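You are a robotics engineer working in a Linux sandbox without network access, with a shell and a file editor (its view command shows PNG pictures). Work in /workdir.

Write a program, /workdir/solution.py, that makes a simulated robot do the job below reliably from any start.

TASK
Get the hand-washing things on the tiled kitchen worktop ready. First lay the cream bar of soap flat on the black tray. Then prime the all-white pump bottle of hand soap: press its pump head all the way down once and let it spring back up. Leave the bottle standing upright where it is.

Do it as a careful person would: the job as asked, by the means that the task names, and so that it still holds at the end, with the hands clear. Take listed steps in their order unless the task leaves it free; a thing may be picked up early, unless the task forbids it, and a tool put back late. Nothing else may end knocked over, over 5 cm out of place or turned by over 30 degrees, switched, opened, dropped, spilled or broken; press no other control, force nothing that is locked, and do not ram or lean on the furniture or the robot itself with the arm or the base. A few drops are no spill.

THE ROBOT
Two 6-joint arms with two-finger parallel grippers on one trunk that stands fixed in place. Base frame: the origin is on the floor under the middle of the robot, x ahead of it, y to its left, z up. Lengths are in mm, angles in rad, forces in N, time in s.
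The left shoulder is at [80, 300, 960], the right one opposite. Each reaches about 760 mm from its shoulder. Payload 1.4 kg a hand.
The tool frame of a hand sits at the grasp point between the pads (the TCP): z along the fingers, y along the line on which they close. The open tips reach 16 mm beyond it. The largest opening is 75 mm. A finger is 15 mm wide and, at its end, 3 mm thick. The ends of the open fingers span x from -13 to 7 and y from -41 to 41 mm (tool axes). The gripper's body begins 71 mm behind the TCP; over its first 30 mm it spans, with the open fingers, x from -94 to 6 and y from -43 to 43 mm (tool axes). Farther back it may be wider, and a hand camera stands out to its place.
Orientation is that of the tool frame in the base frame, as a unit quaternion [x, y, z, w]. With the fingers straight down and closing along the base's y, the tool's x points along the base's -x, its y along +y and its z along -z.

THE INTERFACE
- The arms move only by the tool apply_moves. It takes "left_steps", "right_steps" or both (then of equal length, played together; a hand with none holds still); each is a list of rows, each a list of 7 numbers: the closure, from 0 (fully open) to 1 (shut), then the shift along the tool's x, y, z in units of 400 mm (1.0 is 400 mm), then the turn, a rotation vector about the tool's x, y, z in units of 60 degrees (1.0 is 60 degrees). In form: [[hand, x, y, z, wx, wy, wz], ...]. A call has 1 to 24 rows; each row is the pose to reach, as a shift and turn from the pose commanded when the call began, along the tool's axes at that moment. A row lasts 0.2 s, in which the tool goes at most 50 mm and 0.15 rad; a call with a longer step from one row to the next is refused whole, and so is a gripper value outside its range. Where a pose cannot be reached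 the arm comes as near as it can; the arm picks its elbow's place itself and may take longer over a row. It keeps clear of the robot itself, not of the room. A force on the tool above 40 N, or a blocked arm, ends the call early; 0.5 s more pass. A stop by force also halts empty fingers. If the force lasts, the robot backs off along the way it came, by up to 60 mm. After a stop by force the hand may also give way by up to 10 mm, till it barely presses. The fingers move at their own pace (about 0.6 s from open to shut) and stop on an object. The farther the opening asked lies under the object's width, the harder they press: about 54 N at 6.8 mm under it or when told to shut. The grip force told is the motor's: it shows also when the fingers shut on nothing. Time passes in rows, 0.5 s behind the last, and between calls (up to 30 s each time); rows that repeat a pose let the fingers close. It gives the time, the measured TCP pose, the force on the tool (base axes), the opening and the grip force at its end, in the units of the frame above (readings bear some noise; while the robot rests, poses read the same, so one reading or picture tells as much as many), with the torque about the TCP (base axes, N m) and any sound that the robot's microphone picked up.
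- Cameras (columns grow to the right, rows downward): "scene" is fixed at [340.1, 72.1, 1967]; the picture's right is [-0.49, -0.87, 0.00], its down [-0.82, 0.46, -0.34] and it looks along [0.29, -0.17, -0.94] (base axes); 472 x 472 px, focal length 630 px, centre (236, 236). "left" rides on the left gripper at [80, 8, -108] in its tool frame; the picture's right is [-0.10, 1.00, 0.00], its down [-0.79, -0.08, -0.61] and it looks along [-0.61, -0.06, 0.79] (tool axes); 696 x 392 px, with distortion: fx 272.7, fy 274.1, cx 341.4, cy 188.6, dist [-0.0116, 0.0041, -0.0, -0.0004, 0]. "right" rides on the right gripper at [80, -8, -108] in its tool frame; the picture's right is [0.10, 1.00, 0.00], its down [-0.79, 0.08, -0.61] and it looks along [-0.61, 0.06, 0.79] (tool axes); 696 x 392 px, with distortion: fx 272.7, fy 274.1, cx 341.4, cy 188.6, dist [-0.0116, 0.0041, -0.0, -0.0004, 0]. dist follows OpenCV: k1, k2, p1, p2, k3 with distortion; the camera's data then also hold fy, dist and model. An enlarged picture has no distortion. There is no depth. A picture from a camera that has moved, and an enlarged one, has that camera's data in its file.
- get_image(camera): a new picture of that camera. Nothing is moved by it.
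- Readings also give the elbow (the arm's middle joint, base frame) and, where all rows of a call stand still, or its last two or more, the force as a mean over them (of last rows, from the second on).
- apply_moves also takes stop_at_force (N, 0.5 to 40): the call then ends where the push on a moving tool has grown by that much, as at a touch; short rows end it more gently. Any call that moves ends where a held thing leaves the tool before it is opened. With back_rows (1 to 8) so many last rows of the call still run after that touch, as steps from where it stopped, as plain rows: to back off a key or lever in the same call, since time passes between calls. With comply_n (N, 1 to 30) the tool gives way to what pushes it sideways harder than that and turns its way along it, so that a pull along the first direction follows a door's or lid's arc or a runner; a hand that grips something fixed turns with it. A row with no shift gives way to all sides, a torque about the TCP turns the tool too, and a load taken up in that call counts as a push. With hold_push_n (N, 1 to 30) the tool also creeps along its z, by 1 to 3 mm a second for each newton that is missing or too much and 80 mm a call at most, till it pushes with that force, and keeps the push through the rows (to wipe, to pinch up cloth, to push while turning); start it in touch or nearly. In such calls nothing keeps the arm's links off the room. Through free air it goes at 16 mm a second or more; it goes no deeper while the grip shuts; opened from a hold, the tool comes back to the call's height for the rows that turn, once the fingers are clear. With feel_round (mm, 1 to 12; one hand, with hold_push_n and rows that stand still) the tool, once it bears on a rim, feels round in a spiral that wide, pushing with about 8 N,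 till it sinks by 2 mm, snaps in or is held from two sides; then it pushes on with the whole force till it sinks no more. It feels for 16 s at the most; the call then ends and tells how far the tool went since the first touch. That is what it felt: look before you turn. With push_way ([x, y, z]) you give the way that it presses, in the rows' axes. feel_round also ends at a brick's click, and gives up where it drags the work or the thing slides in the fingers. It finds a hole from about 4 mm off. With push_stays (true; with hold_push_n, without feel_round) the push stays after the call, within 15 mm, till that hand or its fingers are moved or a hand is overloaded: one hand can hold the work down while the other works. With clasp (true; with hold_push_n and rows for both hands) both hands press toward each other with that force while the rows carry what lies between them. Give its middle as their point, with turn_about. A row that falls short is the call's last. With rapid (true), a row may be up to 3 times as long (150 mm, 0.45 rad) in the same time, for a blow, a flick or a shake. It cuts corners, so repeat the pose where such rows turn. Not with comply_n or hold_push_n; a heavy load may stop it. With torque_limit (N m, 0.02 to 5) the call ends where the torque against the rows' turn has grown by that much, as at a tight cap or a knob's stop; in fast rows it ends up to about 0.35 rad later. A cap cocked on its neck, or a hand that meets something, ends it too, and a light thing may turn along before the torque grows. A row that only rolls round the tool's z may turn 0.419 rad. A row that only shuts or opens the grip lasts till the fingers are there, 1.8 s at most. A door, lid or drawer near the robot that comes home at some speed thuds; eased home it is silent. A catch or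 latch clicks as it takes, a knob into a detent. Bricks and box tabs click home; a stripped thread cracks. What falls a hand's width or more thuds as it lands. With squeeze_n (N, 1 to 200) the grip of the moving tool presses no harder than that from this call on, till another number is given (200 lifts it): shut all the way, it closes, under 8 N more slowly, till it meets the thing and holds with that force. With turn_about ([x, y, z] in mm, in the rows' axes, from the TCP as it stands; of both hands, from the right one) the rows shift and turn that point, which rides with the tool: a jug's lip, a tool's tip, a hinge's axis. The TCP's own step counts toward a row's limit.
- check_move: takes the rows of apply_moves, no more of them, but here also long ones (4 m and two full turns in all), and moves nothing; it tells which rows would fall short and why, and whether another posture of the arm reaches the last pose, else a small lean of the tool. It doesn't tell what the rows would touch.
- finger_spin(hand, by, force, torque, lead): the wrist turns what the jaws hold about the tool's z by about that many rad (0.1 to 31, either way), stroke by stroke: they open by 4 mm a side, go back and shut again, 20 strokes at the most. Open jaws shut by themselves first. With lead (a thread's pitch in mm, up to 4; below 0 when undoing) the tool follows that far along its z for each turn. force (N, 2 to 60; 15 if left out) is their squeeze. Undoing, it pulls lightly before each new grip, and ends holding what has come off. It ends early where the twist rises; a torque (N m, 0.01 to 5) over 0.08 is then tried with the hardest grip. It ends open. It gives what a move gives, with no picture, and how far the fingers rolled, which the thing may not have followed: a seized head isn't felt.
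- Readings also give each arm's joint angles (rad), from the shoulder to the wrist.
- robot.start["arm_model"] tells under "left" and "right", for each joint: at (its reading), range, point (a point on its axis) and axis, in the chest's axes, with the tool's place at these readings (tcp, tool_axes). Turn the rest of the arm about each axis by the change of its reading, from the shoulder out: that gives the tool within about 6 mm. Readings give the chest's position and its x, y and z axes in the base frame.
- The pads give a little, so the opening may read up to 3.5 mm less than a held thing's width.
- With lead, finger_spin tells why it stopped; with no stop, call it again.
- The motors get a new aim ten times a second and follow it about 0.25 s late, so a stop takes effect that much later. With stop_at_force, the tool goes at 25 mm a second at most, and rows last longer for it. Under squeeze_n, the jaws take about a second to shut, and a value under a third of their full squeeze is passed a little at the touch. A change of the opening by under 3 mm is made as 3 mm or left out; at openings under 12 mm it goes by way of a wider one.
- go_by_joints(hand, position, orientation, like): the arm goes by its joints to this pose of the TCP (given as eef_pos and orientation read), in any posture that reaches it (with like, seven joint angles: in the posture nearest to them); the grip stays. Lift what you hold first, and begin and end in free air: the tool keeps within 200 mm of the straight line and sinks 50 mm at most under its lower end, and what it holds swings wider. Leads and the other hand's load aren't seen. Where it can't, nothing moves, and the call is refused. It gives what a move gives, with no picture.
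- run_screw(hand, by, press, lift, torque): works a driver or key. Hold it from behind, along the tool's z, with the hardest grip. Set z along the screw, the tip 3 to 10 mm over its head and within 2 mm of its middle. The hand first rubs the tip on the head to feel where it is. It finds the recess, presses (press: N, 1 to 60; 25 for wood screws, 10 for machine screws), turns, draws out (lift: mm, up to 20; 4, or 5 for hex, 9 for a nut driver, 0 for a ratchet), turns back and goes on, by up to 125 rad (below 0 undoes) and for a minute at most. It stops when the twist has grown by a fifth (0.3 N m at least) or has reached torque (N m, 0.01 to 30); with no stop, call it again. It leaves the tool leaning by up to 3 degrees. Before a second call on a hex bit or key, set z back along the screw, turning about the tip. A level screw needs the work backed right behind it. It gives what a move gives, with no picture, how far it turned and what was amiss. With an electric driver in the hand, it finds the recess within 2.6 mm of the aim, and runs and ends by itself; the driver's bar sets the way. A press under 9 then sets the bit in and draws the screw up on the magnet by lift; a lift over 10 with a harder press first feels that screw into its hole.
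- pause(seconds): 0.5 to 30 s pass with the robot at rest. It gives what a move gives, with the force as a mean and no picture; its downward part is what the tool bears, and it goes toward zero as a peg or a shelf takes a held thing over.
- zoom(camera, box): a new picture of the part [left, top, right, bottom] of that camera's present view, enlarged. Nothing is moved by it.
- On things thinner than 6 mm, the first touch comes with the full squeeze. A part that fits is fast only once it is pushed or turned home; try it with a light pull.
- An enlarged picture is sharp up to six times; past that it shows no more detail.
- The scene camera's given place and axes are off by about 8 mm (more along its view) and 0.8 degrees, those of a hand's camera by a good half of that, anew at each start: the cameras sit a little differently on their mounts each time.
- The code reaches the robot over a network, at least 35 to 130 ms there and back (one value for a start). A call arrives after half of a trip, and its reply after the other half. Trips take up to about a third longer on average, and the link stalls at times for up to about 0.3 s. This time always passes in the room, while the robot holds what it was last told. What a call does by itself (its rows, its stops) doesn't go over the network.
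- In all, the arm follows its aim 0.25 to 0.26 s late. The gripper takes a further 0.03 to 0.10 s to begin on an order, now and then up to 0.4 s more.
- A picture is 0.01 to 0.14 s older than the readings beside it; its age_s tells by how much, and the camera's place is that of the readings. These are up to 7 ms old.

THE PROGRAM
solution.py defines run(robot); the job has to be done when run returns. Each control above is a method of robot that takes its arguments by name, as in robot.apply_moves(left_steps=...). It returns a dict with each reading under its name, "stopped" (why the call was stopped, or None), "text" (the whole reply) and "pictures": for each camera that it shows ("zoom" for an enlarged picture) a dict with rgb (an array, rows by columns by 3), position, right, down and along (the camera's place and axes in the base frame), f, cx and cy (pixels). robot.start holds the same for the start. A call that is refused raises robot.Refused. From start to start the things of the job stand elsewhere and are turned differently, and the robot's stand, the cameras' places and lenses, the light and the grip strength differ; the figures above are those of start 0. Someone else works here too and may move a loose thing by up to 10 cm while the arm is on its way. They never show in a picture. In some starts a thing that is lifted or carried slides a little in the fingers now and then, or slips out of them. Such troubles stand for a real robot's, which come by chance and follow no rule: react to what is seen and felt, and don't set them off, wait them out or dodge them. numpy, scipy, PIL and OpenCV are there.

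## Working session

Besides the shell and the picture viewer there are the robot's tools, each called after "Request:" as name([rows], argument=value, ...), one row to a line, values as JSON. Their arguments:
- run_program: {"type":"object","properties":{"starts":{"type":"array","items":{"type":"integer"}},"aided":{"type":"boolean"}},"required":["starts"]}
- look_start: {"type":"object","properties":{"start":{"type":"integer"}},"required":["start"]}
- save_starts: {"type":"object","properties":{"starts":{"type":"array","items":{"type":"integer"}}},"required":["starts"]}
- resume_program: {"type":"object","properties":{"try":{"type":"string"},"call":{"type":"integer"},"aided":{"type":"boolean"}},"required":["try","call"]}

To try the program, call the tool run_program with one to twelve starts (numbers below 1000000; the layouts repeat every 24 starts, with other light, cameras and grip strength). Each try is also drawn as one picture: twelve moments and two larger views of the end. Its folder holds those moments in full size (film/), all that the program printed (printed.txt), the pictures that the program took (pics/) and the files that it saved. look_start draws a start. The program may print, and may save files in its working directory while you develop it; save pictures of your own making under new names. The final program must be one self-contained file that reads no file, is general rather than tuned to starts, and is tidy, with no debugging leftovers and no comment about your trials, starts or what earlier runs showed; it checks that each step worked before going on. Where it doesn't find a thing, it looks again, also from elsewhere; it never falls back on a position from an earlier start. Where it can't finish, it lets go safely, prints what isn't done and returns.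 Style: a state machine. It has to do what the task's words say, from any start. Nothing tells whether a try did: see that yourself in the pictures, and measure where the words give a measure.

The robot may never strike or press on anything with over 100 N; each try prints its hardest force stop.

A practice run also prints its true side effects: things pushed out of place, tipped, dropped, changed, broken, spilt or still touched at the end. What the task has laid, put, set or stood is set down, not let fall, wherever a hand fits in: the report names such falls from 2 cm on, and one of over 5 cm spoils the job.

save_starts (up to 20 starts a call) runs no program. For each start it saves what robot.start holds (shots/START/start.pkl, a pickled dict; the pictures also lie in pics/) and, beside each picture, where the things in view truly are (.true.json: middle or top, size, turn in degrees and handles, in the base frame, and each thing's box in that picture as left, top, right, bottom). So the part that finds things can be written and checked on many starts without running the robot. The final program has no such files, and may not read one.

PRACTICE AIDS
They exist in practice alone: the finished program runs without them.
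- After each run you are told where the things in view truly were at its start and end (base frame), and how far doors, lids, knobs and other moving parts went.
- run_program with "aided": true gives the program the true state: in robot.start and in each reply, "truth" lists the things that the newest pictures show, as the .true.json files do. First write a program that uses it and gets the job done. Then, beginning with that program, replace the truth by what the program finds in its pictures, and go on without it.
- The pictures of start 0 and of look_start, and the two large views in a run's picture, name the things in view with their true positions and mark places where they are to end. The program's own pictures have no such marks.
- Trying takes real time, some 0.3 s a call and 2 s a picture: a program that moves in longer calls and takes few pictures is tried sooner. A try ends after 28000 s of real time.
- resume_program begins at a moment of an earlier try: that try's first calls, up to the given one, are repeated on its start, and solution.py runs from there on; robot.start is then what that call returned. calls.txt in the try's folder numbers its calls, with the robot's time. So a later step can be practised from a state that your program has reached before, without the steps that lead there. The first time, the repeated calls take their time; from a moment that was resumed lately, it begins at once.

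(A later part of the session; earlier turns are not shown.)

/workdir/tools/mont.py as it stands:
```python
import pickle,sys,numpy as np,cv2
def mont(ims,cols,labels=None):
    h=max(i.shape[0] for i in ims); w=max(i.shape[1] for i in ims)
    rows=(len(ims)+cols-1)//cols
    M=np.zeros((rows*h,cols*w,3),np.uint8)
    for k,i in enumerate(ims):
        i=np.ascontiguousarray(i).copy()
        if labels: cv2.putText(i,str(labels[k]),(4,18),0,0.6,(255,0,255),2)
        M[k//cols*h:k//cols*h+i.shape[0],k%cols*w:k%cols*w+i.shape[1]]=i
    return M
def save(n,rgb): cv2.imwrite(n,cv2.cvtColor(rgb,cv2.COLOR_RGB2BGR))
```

Request:
run_program(starts=[12,13,14,15,16,17,18,19,20,21,22,23], aided=true)

```text
start 12: the program ran to its end; ended at 5 s after 14 calls; force stops 0; side effects: none; picture: runs/014_start12/film.png
truly, at the start (base frame, mm): bar of soap middle [632.0, 170.0, 892.0], turned 79.0 degrees; hand soap pump middle [668.0, -139.0, 1050.0], slid to -0.0 (shut 0.0, open 13.0); left burner knob middle [507.0, -430.0, 780.0], turned to -0.0 degrees (shut 0.0, open 150.0); rear burner knob middle [507.0, -430.0, 700.0], turned to -0.0 degrees (shut 0.0, open 150.0); lacquer tray middle [685.0, -177.0, 889.0], turned 114.0 degrees; hand soap bottle middle [665.0, -131.0, 957.0], turned 24.0 degrees; chopstick drawer middle [702.0, -61.0, 767.0], slid to 0.0 (shut 0.0, open 400.0); right sink cupboard door middle [523.0, 448.0, 505.0], turned to 0.0 degrees (shut 0.0, open 100.0); fish grill drawer middle [602.0, -655.0, 704.0], slid to 0.0 (shut 0.0, open 320.0)
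truly, at the end (base frame, mm): bar of soap middle [632.0, 170.0, 892.0], turned 79.0 degrees; tea tray top [685.0, -177.0, 885.0], turned 114.0 degrees; hand soap pump middle [668.0, -139.0, 1050.0], slid to -0.0 (shut 0.0, open 13.0); left burner knob middle [507.0, -430.0, 780.0], turned to -0.0 degrees (shut 0.0, open 150.0); rear burner knob middle [507.0, -430.0, 700.0], turned to -0.0 degrees (shut 0.0, open 150.0); hand soap bottle middle [665.0, -131.0, 957.0], turned 24.0 degrees; lacquer tray middle [685.0, -177.0, 889.0], turned 114.0 degrees
truly, parts that move: hand soap pump slides from 0 (shut) to 13 (open) mm: -0 at the start, -0 to -0 on the way, -0 at the end; left burner knob turns from 0 (shut) to 150 (open) degrees: -0 at the start, -0 to -0 on the way, -0 at the end; rear burner knob turns from 0 (shut) to 150 (open) degrees: -0 at the start, -0 to -0 on the way, -0 at the end; chopstick drawer slides from 0 (shut) to 400 (open) mm: 0 at the start, 0 to 0 on the way, 0 at the end; right sink cupboard door turns from 0 (shut) to 100 (open) degrees: 0 at the start, 0 to 0 on the way, 0 at the end; fish grill drawer slides from 0 (shut) to 320 (open) mm: 0 at the start, 0 to 0 on the way, 0 at the end

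start 13: the program ran to its end; ended at 5 s after 14 calls; force stops 0; side effects: none; picture: runs/014_start13/film.png
truly, at the start (base frame, mm): bar of soap middle [658.0, 71.0, 892.0], turned 37.0 degrees; tea tray top [687.0, -121.0, 885.0], turned -180.0 degrees; hand soap pump middle [645.0, -121.0, 1050.0], slid to -0.0 (shut 0.0, open 13.0); left burner knob middle [507.0, -430.0, 780.0], turned to 0.0 degrees (shut 0.0, open 150.0); rear burner knob middle [507.0, -430.0, 700.0], turned to 0.0 degrees (shut 0.0, open 150.0); hand soap bottle middle [637.0, -121.0, 957.0], turned 90.0 degrees; lacquer tray middle [687.0, -121.0, 889.0], turned -180.0 degrees; chopstick drawer middle [702.0, -61.0, 767.0], slid to 0.0 (shut 0.0, open 400.0); right sink cupboard door middle [523.0, 448.0, 505.0], turned to 0.0 degrees (shut 0.0, open 100.0); fish grill drawer middle [602.0, -655.0, 704.0], slid to 0.0 (shut 0.0, open 320.0)
truly, at the end (base frame, mm): bar of soap middle [658.0, 71.0, 892.0], turned 37.0 degrees; tea tray top [687.0, -121.0, 885.0], turned -180.0 degrees; hand soap pump middle [645.0, -121.0, 1050.0], slid to -0.0 (shut 0.0, open 13.0); left burner knob middle [507.0, -430.0, 780.0], turned to 0.0 degrees (shut 0.0, open 150.0); rear burner knob middle [507.0, -430.0, 700.0], turned to 0.0 degrees (shut 0.0, open 150.0); hand soap bottle middle [637.0, -121.0, 957.0], turned 90.0 degrees; lacquer tray middle [687.0, -121.0, 889.0], turned -180.0 degrees
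truly, parts that move: hand soap pump slides from 0 (shut) to 13 (open) mm: -0 at the start, -0 to -0 on the way, -0 at the end; left burner knob turns from 0 (shut) to 150 (open) degrees: 0 at the start, 0 to 0 on the way, 0 at the end; rear burner knob turns from 0 (shut) to 150 (open) degrees: 0 at the start, 0 to 0 on the way, 0 at the end; chopstick drawer slides from 0 (shut) to 400 (open) mm: 0 at the start, 0 to 0 on the way, 0 at the end; right sink cupboard door turns from 0 (shut) to 100 (open) degrees: 0 at the start, 0 to 0 on the way, 0 at the end; fish grill drawer slides from 0 (shut) to 320 (open) mm: 0 at the start, 0 to 0 on the way, 0 at the end

start 14: the program ran to its end; ended at 5 s after 14 calls; force stops 0; side effects: none; picture: runs/014_start14/film.png
truly, at the start (base frame, mm): bar of soap middle [765.0, 109.0, 892.0], turned -111.0 degrees; tea tray top [699.0, -100.0, 885.0], turned -10.0 degrees; hand soap pump middle [740.0, -107.0, 1050.0], slid to -0.0 (shut 0.0, open 13.0); left burner knob middle [507.0, -430.0, 780.0], turned to 0.0 degrees (shut 0.0, open 150.0); rear burner knob middle [507.0, -430.0, 700.0], turned to -0.0 degrees (shut 0.0, open 150.0); lacquer tray middle [699.0, -100.0, 889.0], turned -10.0 degrees; chopstick drawer middle [702.0, -61.0, 767.0], slid to 0.0 (shut 0.0, open 400.0); hand soap bottle middle [748.0, -108.0, 957.0], turned -100.0 degrees; right sink cupboard door middle [523.0, 448.0, 505.0], turned to 0.0 degrees (shut 0.0, open 100.0); fish grill drawer middle [602.0, -655.0, 704.0], slid to 0.0 (shut 0.0, open 320.0)
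truly, at the end (base frame, mm): bar of soap middle [765.0, 109.0, 892.0], turned -111.0 degrees; tea tray top [699.0, -100.0, 885.0], turned -10.0 degrees; hand soap pump middle [740.0, -107.0, 1050.0], slid to -0.0 (shut 0.0, open 13.0); left burner knob middle [507.0, -430.0, 780.0], turned to 0.0 degrees (shut 0.0, open 150.0); rear burner knob middle [507.0, -430.0, 700.0], turned to -0.0 degrees (shut 0.0, open 150.0); lacquer tray middle [699.0, -100.0, 889.0], turned -10.0 degrees
truly, parts that move: hand soap pump slides from 0 (shut) to 13 (open) mm: -0 at the start, -0 to -0 on the way, -0 at the end; left burner knob turns from 0 (shut) to 150 (open) degrees: 0 at the start, 0 to 0 on the way, 0 at the end; rear burner knob turns from 0 (shut) to 150 (open) degrees: -0 at the start, -0 to -0 on the way, -0 at the end; chopstick drawer slides from 0 (shut) to 400 (open) mm: 0 at the start, 0 to 0 on the way, 0 at the end; right sink cupboard door turns from 0 (shut) to 100 (open) degrees: 0 at the start, 0 to 0 on the way, 0 at the end; fish grill drawer slides from 0 (shut) to 320 (open) mm: 0 at the start, 0 to 0 on the way, 0 at the end

start 15: the program ran to its end; ended at 5 s after 14 calls; force stops 0; side effects: none; picture: runs/014_start15/film.png
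truly, at the start (base frame, mm): bar of soap middle [587.0, 75.0, 892.0], turned 114.0 degrees; tea tray top [742.0, -166.0, 885.0], turned 110.0 degrees; hand soap pump middle [728.0, -127.0, 1050.0], slid to -0.0 (shut 0.0, open 13.0); left burner knob middle [507.0, -480.0, 780.0], turned to 0.0 degrees (shut 0.0, open 150.0); rear burner knob middle [507.0, -480.0, 700.0], turned to 0.0 degrees (shut 0.0, open 150.0); lacquer tray middle [742.0, -166.0, 889.0], turned 110.0 degrees; chopstick drawer middle [702.0, -111.0, 767.0], slid to 0.0 (shut 0.0, open 400.0); hand soap bottle middle [725.0, -119.0, 957.0], turned 20.0 degrees; right sink cupboard door middle [523.0, 398.0, 505.0], turned to 0.0 degrees (shut 0.0, open 100.0)
truly, at the end (base frame, mm): bar of soap middle [587.0, 75.0, 892.0], turned 114.0 degrees; tea tray top [742.0, -166.0, 885.0], turned 110.0 degrees; hand soap pump middle [728.0, -127.0, 1050.0], slid to -0.0 (shut 0.0, open 13.0); left burner knob middle [507.0, -480.0, 780.0], turned to 0.0 degrees (shut 0.0, open 150.0); rear burner knob middle [507.0, -480.0, 700.0], turned to 0.0 degrees (shut 0.0, open 150.0); hand soap bottle middle [725.0, -119.0, 957.0], turned 20.0 degrees; lacquer tray middle [742.0, -166.0, 889.0], turned 110.0 degrees
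truly, parts that move: hand soap pump slides from 0 (shut) to 13 (open) mm: -0 at the start, -0 to -0 on the way, -0 at the end; left burner knob turns from 0 (shut) to 150 (open) degrees: 0 at the start, 0 to 0 on the way, 0 at the end; rear burner knob turns from 0 (shut) to 150 (open) degrees: 0 at the start, 0 to 0 on the way, 0 at the end; chopstick drawer slides from 0 (shut) to 400 (open) mm: 0 at the start, 0 to 0 on the way, 0 at the end; right sink cupboard door turns from 0 (shut) to 100 (open) degrees: 0 at the start, 0 to 0 on the way, 0 at the end

start 16: the program ran to its end; ended at 5 s after 14 calls; force stops 0; side effects: none; picture: runs/014_start16/film.png
truly, at the start (base frame, mm): bar of soap middle [623.0, 64.0, 892.0], turned 139.0 degrees; tea tray top [739.0, -241.0, 885.0], turned 87.0 degrees; hand soap pump middle [741.0, -199.0, 1050.0], slid to -0.0 (shut 0.0, open 13.0); left burner knob middle [507.0, -430.0, 780.0], turned to -0.0 degrees (shut 0.0, open 150.0); rear burner knob middle [507.0, -430.0, 700.0], turned to 0.0 degrees (shut 0.0, open 150.0); lacquer tray middle [739.0, -241.0, 889.0], turned 87.0 degrees; hand soap bottle middle [742.0, -191.0, 957.0], turned -3.0 degrees; chopstick drawer middle [702.0, -61.0, 767.0], slid to 0.0 (shut 0.0, open 400.0); right sink cupboard door middle [523.0, 448.0, 505.0], turned to 0.0 degrees (shut 0.0, open 100.0); fish grill drawer middle [602.0, -655.0, 704.0], slid to 0.0 (shut 0.0, open 320.0)
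truly, at the end (base frame, mm): bar of soap middle [623.0, 64.0, 892.0], turned 139.0 degrees; tea tray top [739.0, -241.0, 885.0], turned 87.0 degrees; hand soap pump middle [741.0, -199.0, 1050.0], slid to -0.0 (shut 0.0, open 13.0); left burner knob middle [507.0, -430.0, 780.0], turned to -0.0 degrees (shut 0.0, open 150.0); rear burner knob middle [507.0, -430.0, 700.0], turned to 0.0 degrees (shut 0.0, open 150.0); lacquer tray middle [739.0, -241.0, 889.0], turned 87.0 degrees; hand soap bottle middle [742.0, -191.0, 957.0], turned -3.0 degrees
truly, parts that move: hand soap pump slides from 0 (shut) to 13 (open) mm: -0 at the start, -0 to -0 on the way, -0 at the end; left burner knob turns from 0 (shut) to 150 (open) degrees: -0 at the start, -0 to -0 on the way, -0 at the end; rear burner knob turns from 0 (shut) to 150 (open) degrees: 0 at the start, 0 to 0 on the way, 0 at the end; chopstick drawer slides from 0 (shut) to 400 (open) mm: 0 at the start, 0 to 0 on the way, 0 at the end; right sink cupboard door turns from 0 (shut) to 100 (open) degrees: 0 at the start, 0 to 0 on the way, 0 at the end; fish grill drawer slides from 0 (shut) to 320 (open) mm: 0 at the start, 0 to 0 on the way, 0 at the end

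start 17: the program ran to its end; ended at 5 s after 14 calls; force stops 0; side effects: none; picture: runs/014_start17/film.png
truly, at the start (base frame, mm): bar of soap middle [576.0, 88.0, 892.0], turned 91.0 degrees; tea tray top [783.0, -122.0, 885.0], turned -117.0 degrees; hand soap pump middle [764.0, -159.0, 1050.0], slid to -0.0 (shut 0.0, open 13.0); left burner knob middle [507.0, -480.0, 780.0], turned to -0.0 degrees (shut 0.0, open 150.0); rear burner knob middle [507.0, -480.0, 700.0], turned to -0.0 degrees (shut 0.0, open 150.0); chopstick drawer middle [702.0, -111.0, 767.0], slid to 0.0 (shut 0.0, open 400.0); hand soap bottle middle [760.0, -166.0, 957.0], turned 153.0 degrees; right sink cupboard door middle [523.0, 398.0, 505.0], turned to 0.0 degrees (shut 0.0, open 100.0); lacquer tray middle [783.0, -122.0, 889.0], turned -117.0 degrees
truly, at the end (base frame, mm): bar of soap middle [576.0, 88.0, 892.0], turned 91.0 degrees; tea tray top [783.0, -122.0, 885.0], turned -117.0 degrees; hand soap pump middle [764.0, -159.0, 1050.0], slid to -0.0 (shut 0.0, open 13.0); left burner knob middle [507.0, -480.0, 780.0], turned to -0.0 degrees (shut 0.0, open 150.0); rear burner knob middle [507.0, -480.0, 700.0], turned to -0.0 degrees (shut 0.0, open 150.0); hand soap bottle middle [760.0, -166.0, 957.0], turned 153.0 degrees
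truly, parts that move: hand soap pump slides from 0 (shut) to 13 (open) mm: -0 at the start, -0 to -0 on the way, -0 at the end; left burner knob turns from 0 (shut) to 150 (open) degrees: -0 at the start, -0 to -0 on the way, -0 at the end; rear burner knob turns from 0 (shut) to 150 (open) degrees: -0 at the start, -0 to -0 on the way, -0 at the end; chopstick drawer slides from 0 (shut) to 400 (open) mm: 0 at the start, 0 to 0 on the way, 0 at the end; right sink cupboard door turns from 0 (shut) to 100 (open) degrees: 0 at the start, 0 to 0 on the way, 0 at the end

start 18: the program ran to its end; ended at 5 s after 14 calls; force stops 0; side effects: none; picture: runs/014_start18/film.png
truly, at the start (base frame, mm): bar of soap middle [627.0, -74.0, 892.0], turned -48.0 degrees; hand soap pump middle [612.0, -279.0, 1051.0], slid to -0.0 (shut 0.0, open 13.0); left burner knob middle [507.0, -430.0, 780.0], turned to 0.0 degrees (shut 0.0, open 150.0); hand soap bottle middle [603.0, -280.0, 958.0], turned 93.0 degrees; rear burner knob middle [507.0, -430.0, 700.0], turned to -0.0 degrees (shut 0.0, open 150.0); lacquer tray middle [653.0, -277.0, 890.0], turned -177.0 degrees; chopstick drawer middle [702.0, -61.0, 767.0], slid to 0.0 (shut 0.0, open 400.0); right sink cupboard door middle [523.0, 448.0, 505.0], turned to 0.0 degrees (shut 0.0, open 100.0); fish grill drawer middle [602.0, -655.0, 704.0], slid to 0.0 (shut 0.0, open 320.0)
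truly, at the end (base frame, mm): bar of soap middle [627.0, -74.0, 892.0], turned -48.0 degrees; hand soap pump middle [612.0, -279.0, 1051.0], slid to -0.0 (shut 0.0, open 13.0); hand soap bottle middle [603.0, -280.0, 958.0], turned 93.0 degrees; left burner knob middle [507.0, -430.0, 780.0], turned to 0.0 degrees (shut 0.0, open 150.0); lacquer tray middle [653.0, -277.0, 890.0], turned -177.0 degrees; rear burner knob middle [507.0, -430.0, 700.0], turned to -0.0 degrees (shut 0.0, open 150.0)
truly, parts that move: hand soap pump slides from 0 (shut) to 13 (open) mm: -0 at the start, -0 to -0 on the way, -0 at the end; left burner knob turns from 0 (shut) to 150 (open) degrees: 0 at the start, 0 to 0 on the way, 0 at the end; rear burner knob turns from 0 (shut) to 150 (open) degrees: -0 at the start, -0 to -0 on the way, -0 at the end; chopstick drawer slides from 0 (shut) to 400 (open) mm: 0 at the start, 0 to 0 on the way, 0 at the end; right sink cupboard door turns from 0 (shut) to 100 (open) degrees: 0 at the start, 0 to 0 on the way, 0 at the end; fish grill drawer slides from 0 (shut) to 320 (open) mm: 0 at the start, 0 to 0 on the way, 0 at the end

start 19: the program ran to its end; ended at 5 s after 14 calls; force stops 0; side effects: none; picture: runs/014_start19/film.png
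truly, at the start (base frame, mm): bar of soap middle [681.0, 184.0, 894.0], turned -147.0 degrees; tea tray top [659.0, -89.0, 886.0], turned 153.0 degrees; hand soap pump middle [622.0, -70.0, 1051.0], slid to -0.0 (shut 0.0, open 13.0); left burner knob middle [507.0, -430.0, 780.0], turned to -0.0 degrees (shut 0.0, open 150.0); rear burner knob middle [507.0, -430.0, 700.0], turned to -0.0 degrees (shut 0.0, open 150.0); hand soap bottle middle [615.0, -67.0, 958.0], turned 63.0 degrees; lacquer tray middle [659.0, -89.0, 890.0], turned 153.0 degrees; chopstick drawer middle [702.0, -61.0, 767.0], slid to 0.0 (shut 0.0, open 400.0); right sink cupboard door middle [523.0, 448.0, 505.0], turned to 0.0 degrees (shut 0.0, open 100.0); fish grill drawer middle [602.0, -655.0, 704.0], slid to 0.0 (shut 0.0, open 320.0)
truly, at the end (base frame, mm): bar of soap middle [681.0, 184.0, 894.0], turned -147.0 degrees; tea tray top [659.0, -89.0, 886.0], turned 153.0 degrees; hand soap pump middle [622.0, -70.0, 1051.0], slid to -0.0 (shut 0.0, open 13.0); left burner knob middle [507.0, -430.0, 780.0], turned to -0.0 degrees (shut 0.0, open 150.0); rear burner knob middle [507.0, -430.0, 700.0], turned to -0.0 degrees (shut 0.0, open 150.0); hand soap bottle middle [615.0, -67.0, 958.0], turned 63.0 degrees; lacquer tray middle [659.0, -89.0, 890.0], turned 153.0 degrees
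truly, parts that move: hand soap pump slides from 0 (shut) to 13 (open) mm: -0 at the start, -0 to -0 on the way, -0 at the end; left burner knob turns from 0 (shut) to 150 (open) degrees: -0 at the start, -0 to -0 on the way, -0 at the end; rear burner knob turns from 0 (shut) to 150 (open) degrees: -0 at the start, -0 to -0 on the way, -0 at the end; chopstick drawer slides from 0 (shut) to 400 (open) mm: 0 at the start, 0 to 0 on the way, 0 at the end; right sink cupboard door turns from 0 (shut) to 100 (open) degrees: 0 at the start, 0 to 0 on the way, 0 at the end; fish grill drawer slides from 0 (shut) to 320 (open) mm: 0 at the start, 0 to 0 on the way, 0 at the end

start 20: the program ran to its end; ended at 5 s after 14 calls; force stops 0; side effects: none; picture: runs/014_start20/film.png
truly, at the start (base frame, mm): bar of soap middle [691.0, 161.0, 892.0], turned 72.0 degrees; tea tray top [709.0, -28.0, 885.0], turned 12.0 degrees; hand soap pump middle [750.0, -19.0, 1050.0], slid to -0.0 (shut 0.0, open 13.0); left burner knob middle [507.0, -430.0, 780.0], turned to 0.0 degrees (shut 0.0, open 150.0); rear burner knob middle [507.0, -430.0, 700.0], turned to 0.0 degrees (shut 0.0, open 150.0); chopstick drawer middle [702.0, -61.0, 767.0], slid to 0.0 (shut 0.0, open 400.0); lacquer tray middle [709.0, -28.0, 889.0], turned 12.0 degrees; right sink cupboard door middle [523.0, 448.0, 505.0], turned to 0.0 degrees (shut 0.0, open 100.0)
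truly, at the end (base frame, mm): bar of soap middle [691.0, 161.0, 892.0], turned 72.0 degrees; tea tray top [709.0, -28.0, 885.0], turned 12.0 degrees; hand soap pump middle [750.0, -19.0, 1050.0], slid to -0.0 (shut 0.0, open 13.0); left burner knob middle [507.0, -430.0, 780.0], turned to 0.0 degrees (shut 0.0, open 150.0); rear burner knob middle [507.0, -430.0, 700.0], turned to 0.0 degrees (shut 0.0, open 150.0)
truly, parts that move: hand soap pump slides from 0 (shut) to 13 (open) mm: -0 at the start, -0 to -0 on the way, -0 at the end; left burner knob turns from 0 (shut) to 150 (open) degrees: 0 at the start, 0 to 0 on the way, 0 at the end; rear burner knob turns from 0 (shut) to 150 (open) degrees: 0 at the start, 0 to 0 on the way, 0 at the end; chopstick drawer slides from 0 (shut) to 400 (open) mm: 0 at the start, 0 to 0 on the way, 0 at the end; right sink cupboard door turns from 0 (shut) to 100 (open) degrees: 0 at the start, 0 to 0 on the way, 0 at the end

start 21: the program ran to its end; ended at 4 s after 14 calls; force stops 0; side effects: none; picture: runs/014_start21/film.png
truly, at the start (base frame, mm): bar of soap middle [626.0, 120.0, 892.0], turned -63.0 degrees; tea tray top [633.0, -220.0, 886.0], turned -155.0 degrees; hand soap pump middle [596.0, -238.0, 1051.0], slid to -0.0 (shut 0.0, open 13.0); left burner knob middle [507.0, -430.0, 780.0], turned to -0.0 degrees (shut 0.0, open 150.0); hand soap bottle middle [588.0, -241.0, 958.0], turned 115.0 degrees; lacquer tray middle [633.0, -220.0, 890.0], turned -155.0 degrees; rear burner knob middle [507.0, -430.0, 700.0], turned to 0.0 degrees (shut 0.0, open 150.0); chopstick drawer middle [702.0, -61.0, 767.0], slid to 0.0 (shut 0.0, open 400.0); right sink cupboard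 door middle [523.0, 448.0, 505.0], turned to 0.0 degrees (shut 0.0, open 100.0); fish grill drawer middle [602.0, -655.0, 704.0], slid to 0.0 (shut 0.0, open 320.0)
truly, at the end (base frame, mm): bar of soap middle [626.0, 120.0, 892.0], turned -63.0 degrees; tea tray top [633.0, -220.0, 886.0], turned -155.0 degrees; hand soap pump middle [596.0, -238.0, 1051.0], slid to -0.0 (shut 0.0, open 13.0); hand soap bottle middle [588.0, -241.0, 958.0], turned 115.0 degrees; left burner knob middle [507.0, -430.0, 780.0], turned to -0.0 degrees (shut 0.0, open 150.0); lacquer tray middle [633.0, -220.0, 890.0], turned -155.0 degrees; rear burner knob middle [507.0, -430.0, 700.0], turned to 0.0 degrees (shut 0.0, open 150.0)
truly, parts that move: hand soap pump slides from 0 (shut) to 13 (open) mm: -0 at the start, -0 to -0 on the way, -0 at the end; left burner knob turns from 0 (shut) to 150 (open) degrees: -0 at the start, -0 to -0 on the way, -0 at the end; rear burner knob turns from 0 (shut) to 150 (open) degrees: 0 at the start, 0 to 0 on the way, 0 at the end; chopstick drawer slides from 0 (shut) to 400 (open) mm: 0 at the start, 0 to 0 on the way, 0 at the end; right sink cupboard door turns from 0 (shut) to 100 (open) degrees: 0 at the start, 0 to 0 on the way, 0 at the end; fish grill drawer slides from 0 (shut) to 320 (open) mm: 0 at the start, 0 to 0 on the way, 0 at the end

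start 22: the program ran to its end; ended at 4 s after 14 calls; force stops 0; side effects: none; picture: runs/014_start22/film.png
truly, at the start (base frame, mm): bar of soap middle [688.0, 101.0, 892.0], turned -12.0 degrees; tea tray top [794.0, -136.0, 885.0], turned -77.0 degrees; hand soap pump middle [804.0, -177.0, 1050.0], slid to -0.0 (shut 0.0, open 13.0); left burner knob middle [507.0, -480.0, 780.0], turned to 0.0 degrees (shut 0.0, open 150.0); rear burner knob middle [507.0, -480.0, 700.0], turned to 0.0 degrees (shut 0.0, open 150.0); chopstick drawer middle [702.0, -111.0, 767.0], slid to 0.0 (shut 0.0, open 400.0); right sink cupboard door middle [523.0, 398.0, 505.0], turned to 0.0 degrees (shut 0.0, open 100.0); lacquer tray middle [794.0, -136.0, 889.0], turned -77.0 degrees; hand soap bottle middle [806.0, -185.0, 957.0], turned -166.0 degrees
truly, at the end (base frame, mm): bar of soap middle [688.0, 101.0, 892.0], turned -12.0 degrees; tea tray top [794.0, -136.0, 885.0], turned -77.0 degrees; hand soap pump middle [804.0, -177.0, 1050.0], slid to -0.0 (shut 0.0, open 13.0); left burner knob middle [507.0, -480.0, 780.0], turned to 0.0 degrees (shut 0.0, open 150.0); rear burner knob middle [507.0, -480.0, 700.0], turned to 0.0 degrees (shut 0.0, open 150.0)
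truly, parts that move: hand soap pump slides from 0 (shut) to 13 (open) mm: -0 at the start, -0 to -0 on the way, -0 at the end; left burner knob turns from 0 (shut) to 150 (open) degrees: 0 at the start, 0 to 0 on the way, 0 at the end; rear burner knob turns from 0 (shut) to 150 (open) degrees: 0 at the start, 0 to 0 on the way, 0 at the end; chopstick drawer slides from 0 (shut) to 400 (open) mm: 0 at the start, 0 to 0 on the way, 0 at the end; right sink cupboard door turns from 0 (shut) to 100 (open) degrees: 0 at the start, 0 to 0 on the way, 0 at the end

start 23: the program ran to its end; ended at 4 s after 14 calls; force stops 0; side effects: none; picture: runs/014_start23/film.png
truly, at the start (base frame, mm): bar of soap middle [635.0, 108.0, 892.0], turned -119.0 degrees; tea tray top [670.0, -145.0, 886.0], turned 8.0 degrees; hand soap pump middle [712.0, -139.0, 1051.0], slid to -0.0 (shut 0.0, open 13.0); left burner knob middle [507.0, -430.0, 780.0], turned to 0.0 degrees (shut 0.0, open 150.0); rear burner knob middle [507.0, -430.0, 700.0], turned to -0.0 degrees (shut 0.0, open 150.0); lacquer tray middle [670.0, -145.0, 890.0], turned 8.0 degrees; hand soap bottle middle [720.0, -138.0, 957.0], turned -82.0 degrees; chopstick drawer middle [702.0, -61.0, 767.0], slid to 0.0 (shut 0.0, open 400.0); right sink cupboard door middle [523.0, 448.0, 505.0], turned to 0.0 degrees (shut 0.0, open 100.0); fish grill drawer middle [602.0, -655.0, 704.0], slid to 0.0 (shut 0.0, open 320.0)
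truly, at the end (base frame, mm): bar of soap middle [635.0, 108.0, 892.0], turned -119.0 degrees; tea tray top [670.0, -145.0, 886.0], turned 8.0 degrees; hand soap pump middle [712.0, -139.0, 1051.0], slid to -0.0 (shut 0.0, open 13.0); left burner knob middle [507.0, -430.0, 780.0], turned to 0.0 degrees (shut 0.0, open 150.0); rear burner knob middle [507.0, -430.0, 700.0], turned to -0.0 degrees (shut 0.0, open 150.0); lacquer tray middle [670.0, -145.0, 890.0], turned 8.0 degrees; hand soap bottle middle [720.0, -138.0, 957.0], turned -82.0 degrees
truly, parts that move: hand soap pump slides from 0 (shut) to 13 (open) mm: -0 at the start, -0 to -0 on the way, -0 at the end; left burner knob turns from 0 (shut) to 150 (open) degrees: 0 at the start, 0 to 0 on the way, 0 at the end; rear burner knob turns from 0 (shut) to 150 (open) degrees: -0 at the start, -0 to -0 on the way, -0 at the end; chopstick drawer slides from 0 (shut) to 400 (open) mm: 0 at the start, 0 to 0 on the way, 0 at the end; right sink cupboard door turns from 0 (shut) to 100 (open) degrees: 0 at the start, 0 to 0 on the way, 0 at the end; fish grill drawer slides from 0 (shut) to 320 (open) mm: 0 at the start, 0 to 0 on the way, 0 at the end
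```

```bash
cd /workdir && cat > tools/data.py <<'E'
import pickle,glob,numpy as np
def load(s):
    d=glob.glob(f'/workdir/runs/01[34]_start{s}')[0]
    L=pickle.load(open(d+'/log.pkl','rb'))
    Z=[r['pictures']['zoom'] for t,r in L if t=='zoom']; I=[r['pictures'] for t,r in L if t=='img']
    T={t['name']:t for t in L[0][1]['truth']} if isinstance(L[0][1]['truth'],list) else None
    return dict(start=L[0][1],scene=I[0]['scene'],left=I[1]['left'],right=I[2]['right'],maps=Z[:6],soap=Z[6],bottle=Z[7],T=T,L=L)
E
python3 -c "
import sys; sys.path[:0]=['tools']
from mont import *; from data import *
D=[load(s) for s in range(24)]
print(type(D[0]['start']['truth']))
rs=lambda i: cv2.resize(i,(300,300),interpolation=cv2.INTER_AREA)
save('view/a.png',mont([rs(d['soap']['rgb']) for d in D],6,list(range(24))))
save('view/b.png',mont([rs(d['bottle']['rgb']) for d in D],6,list(range(24))))
"
```

```text
<class 'list'>
```

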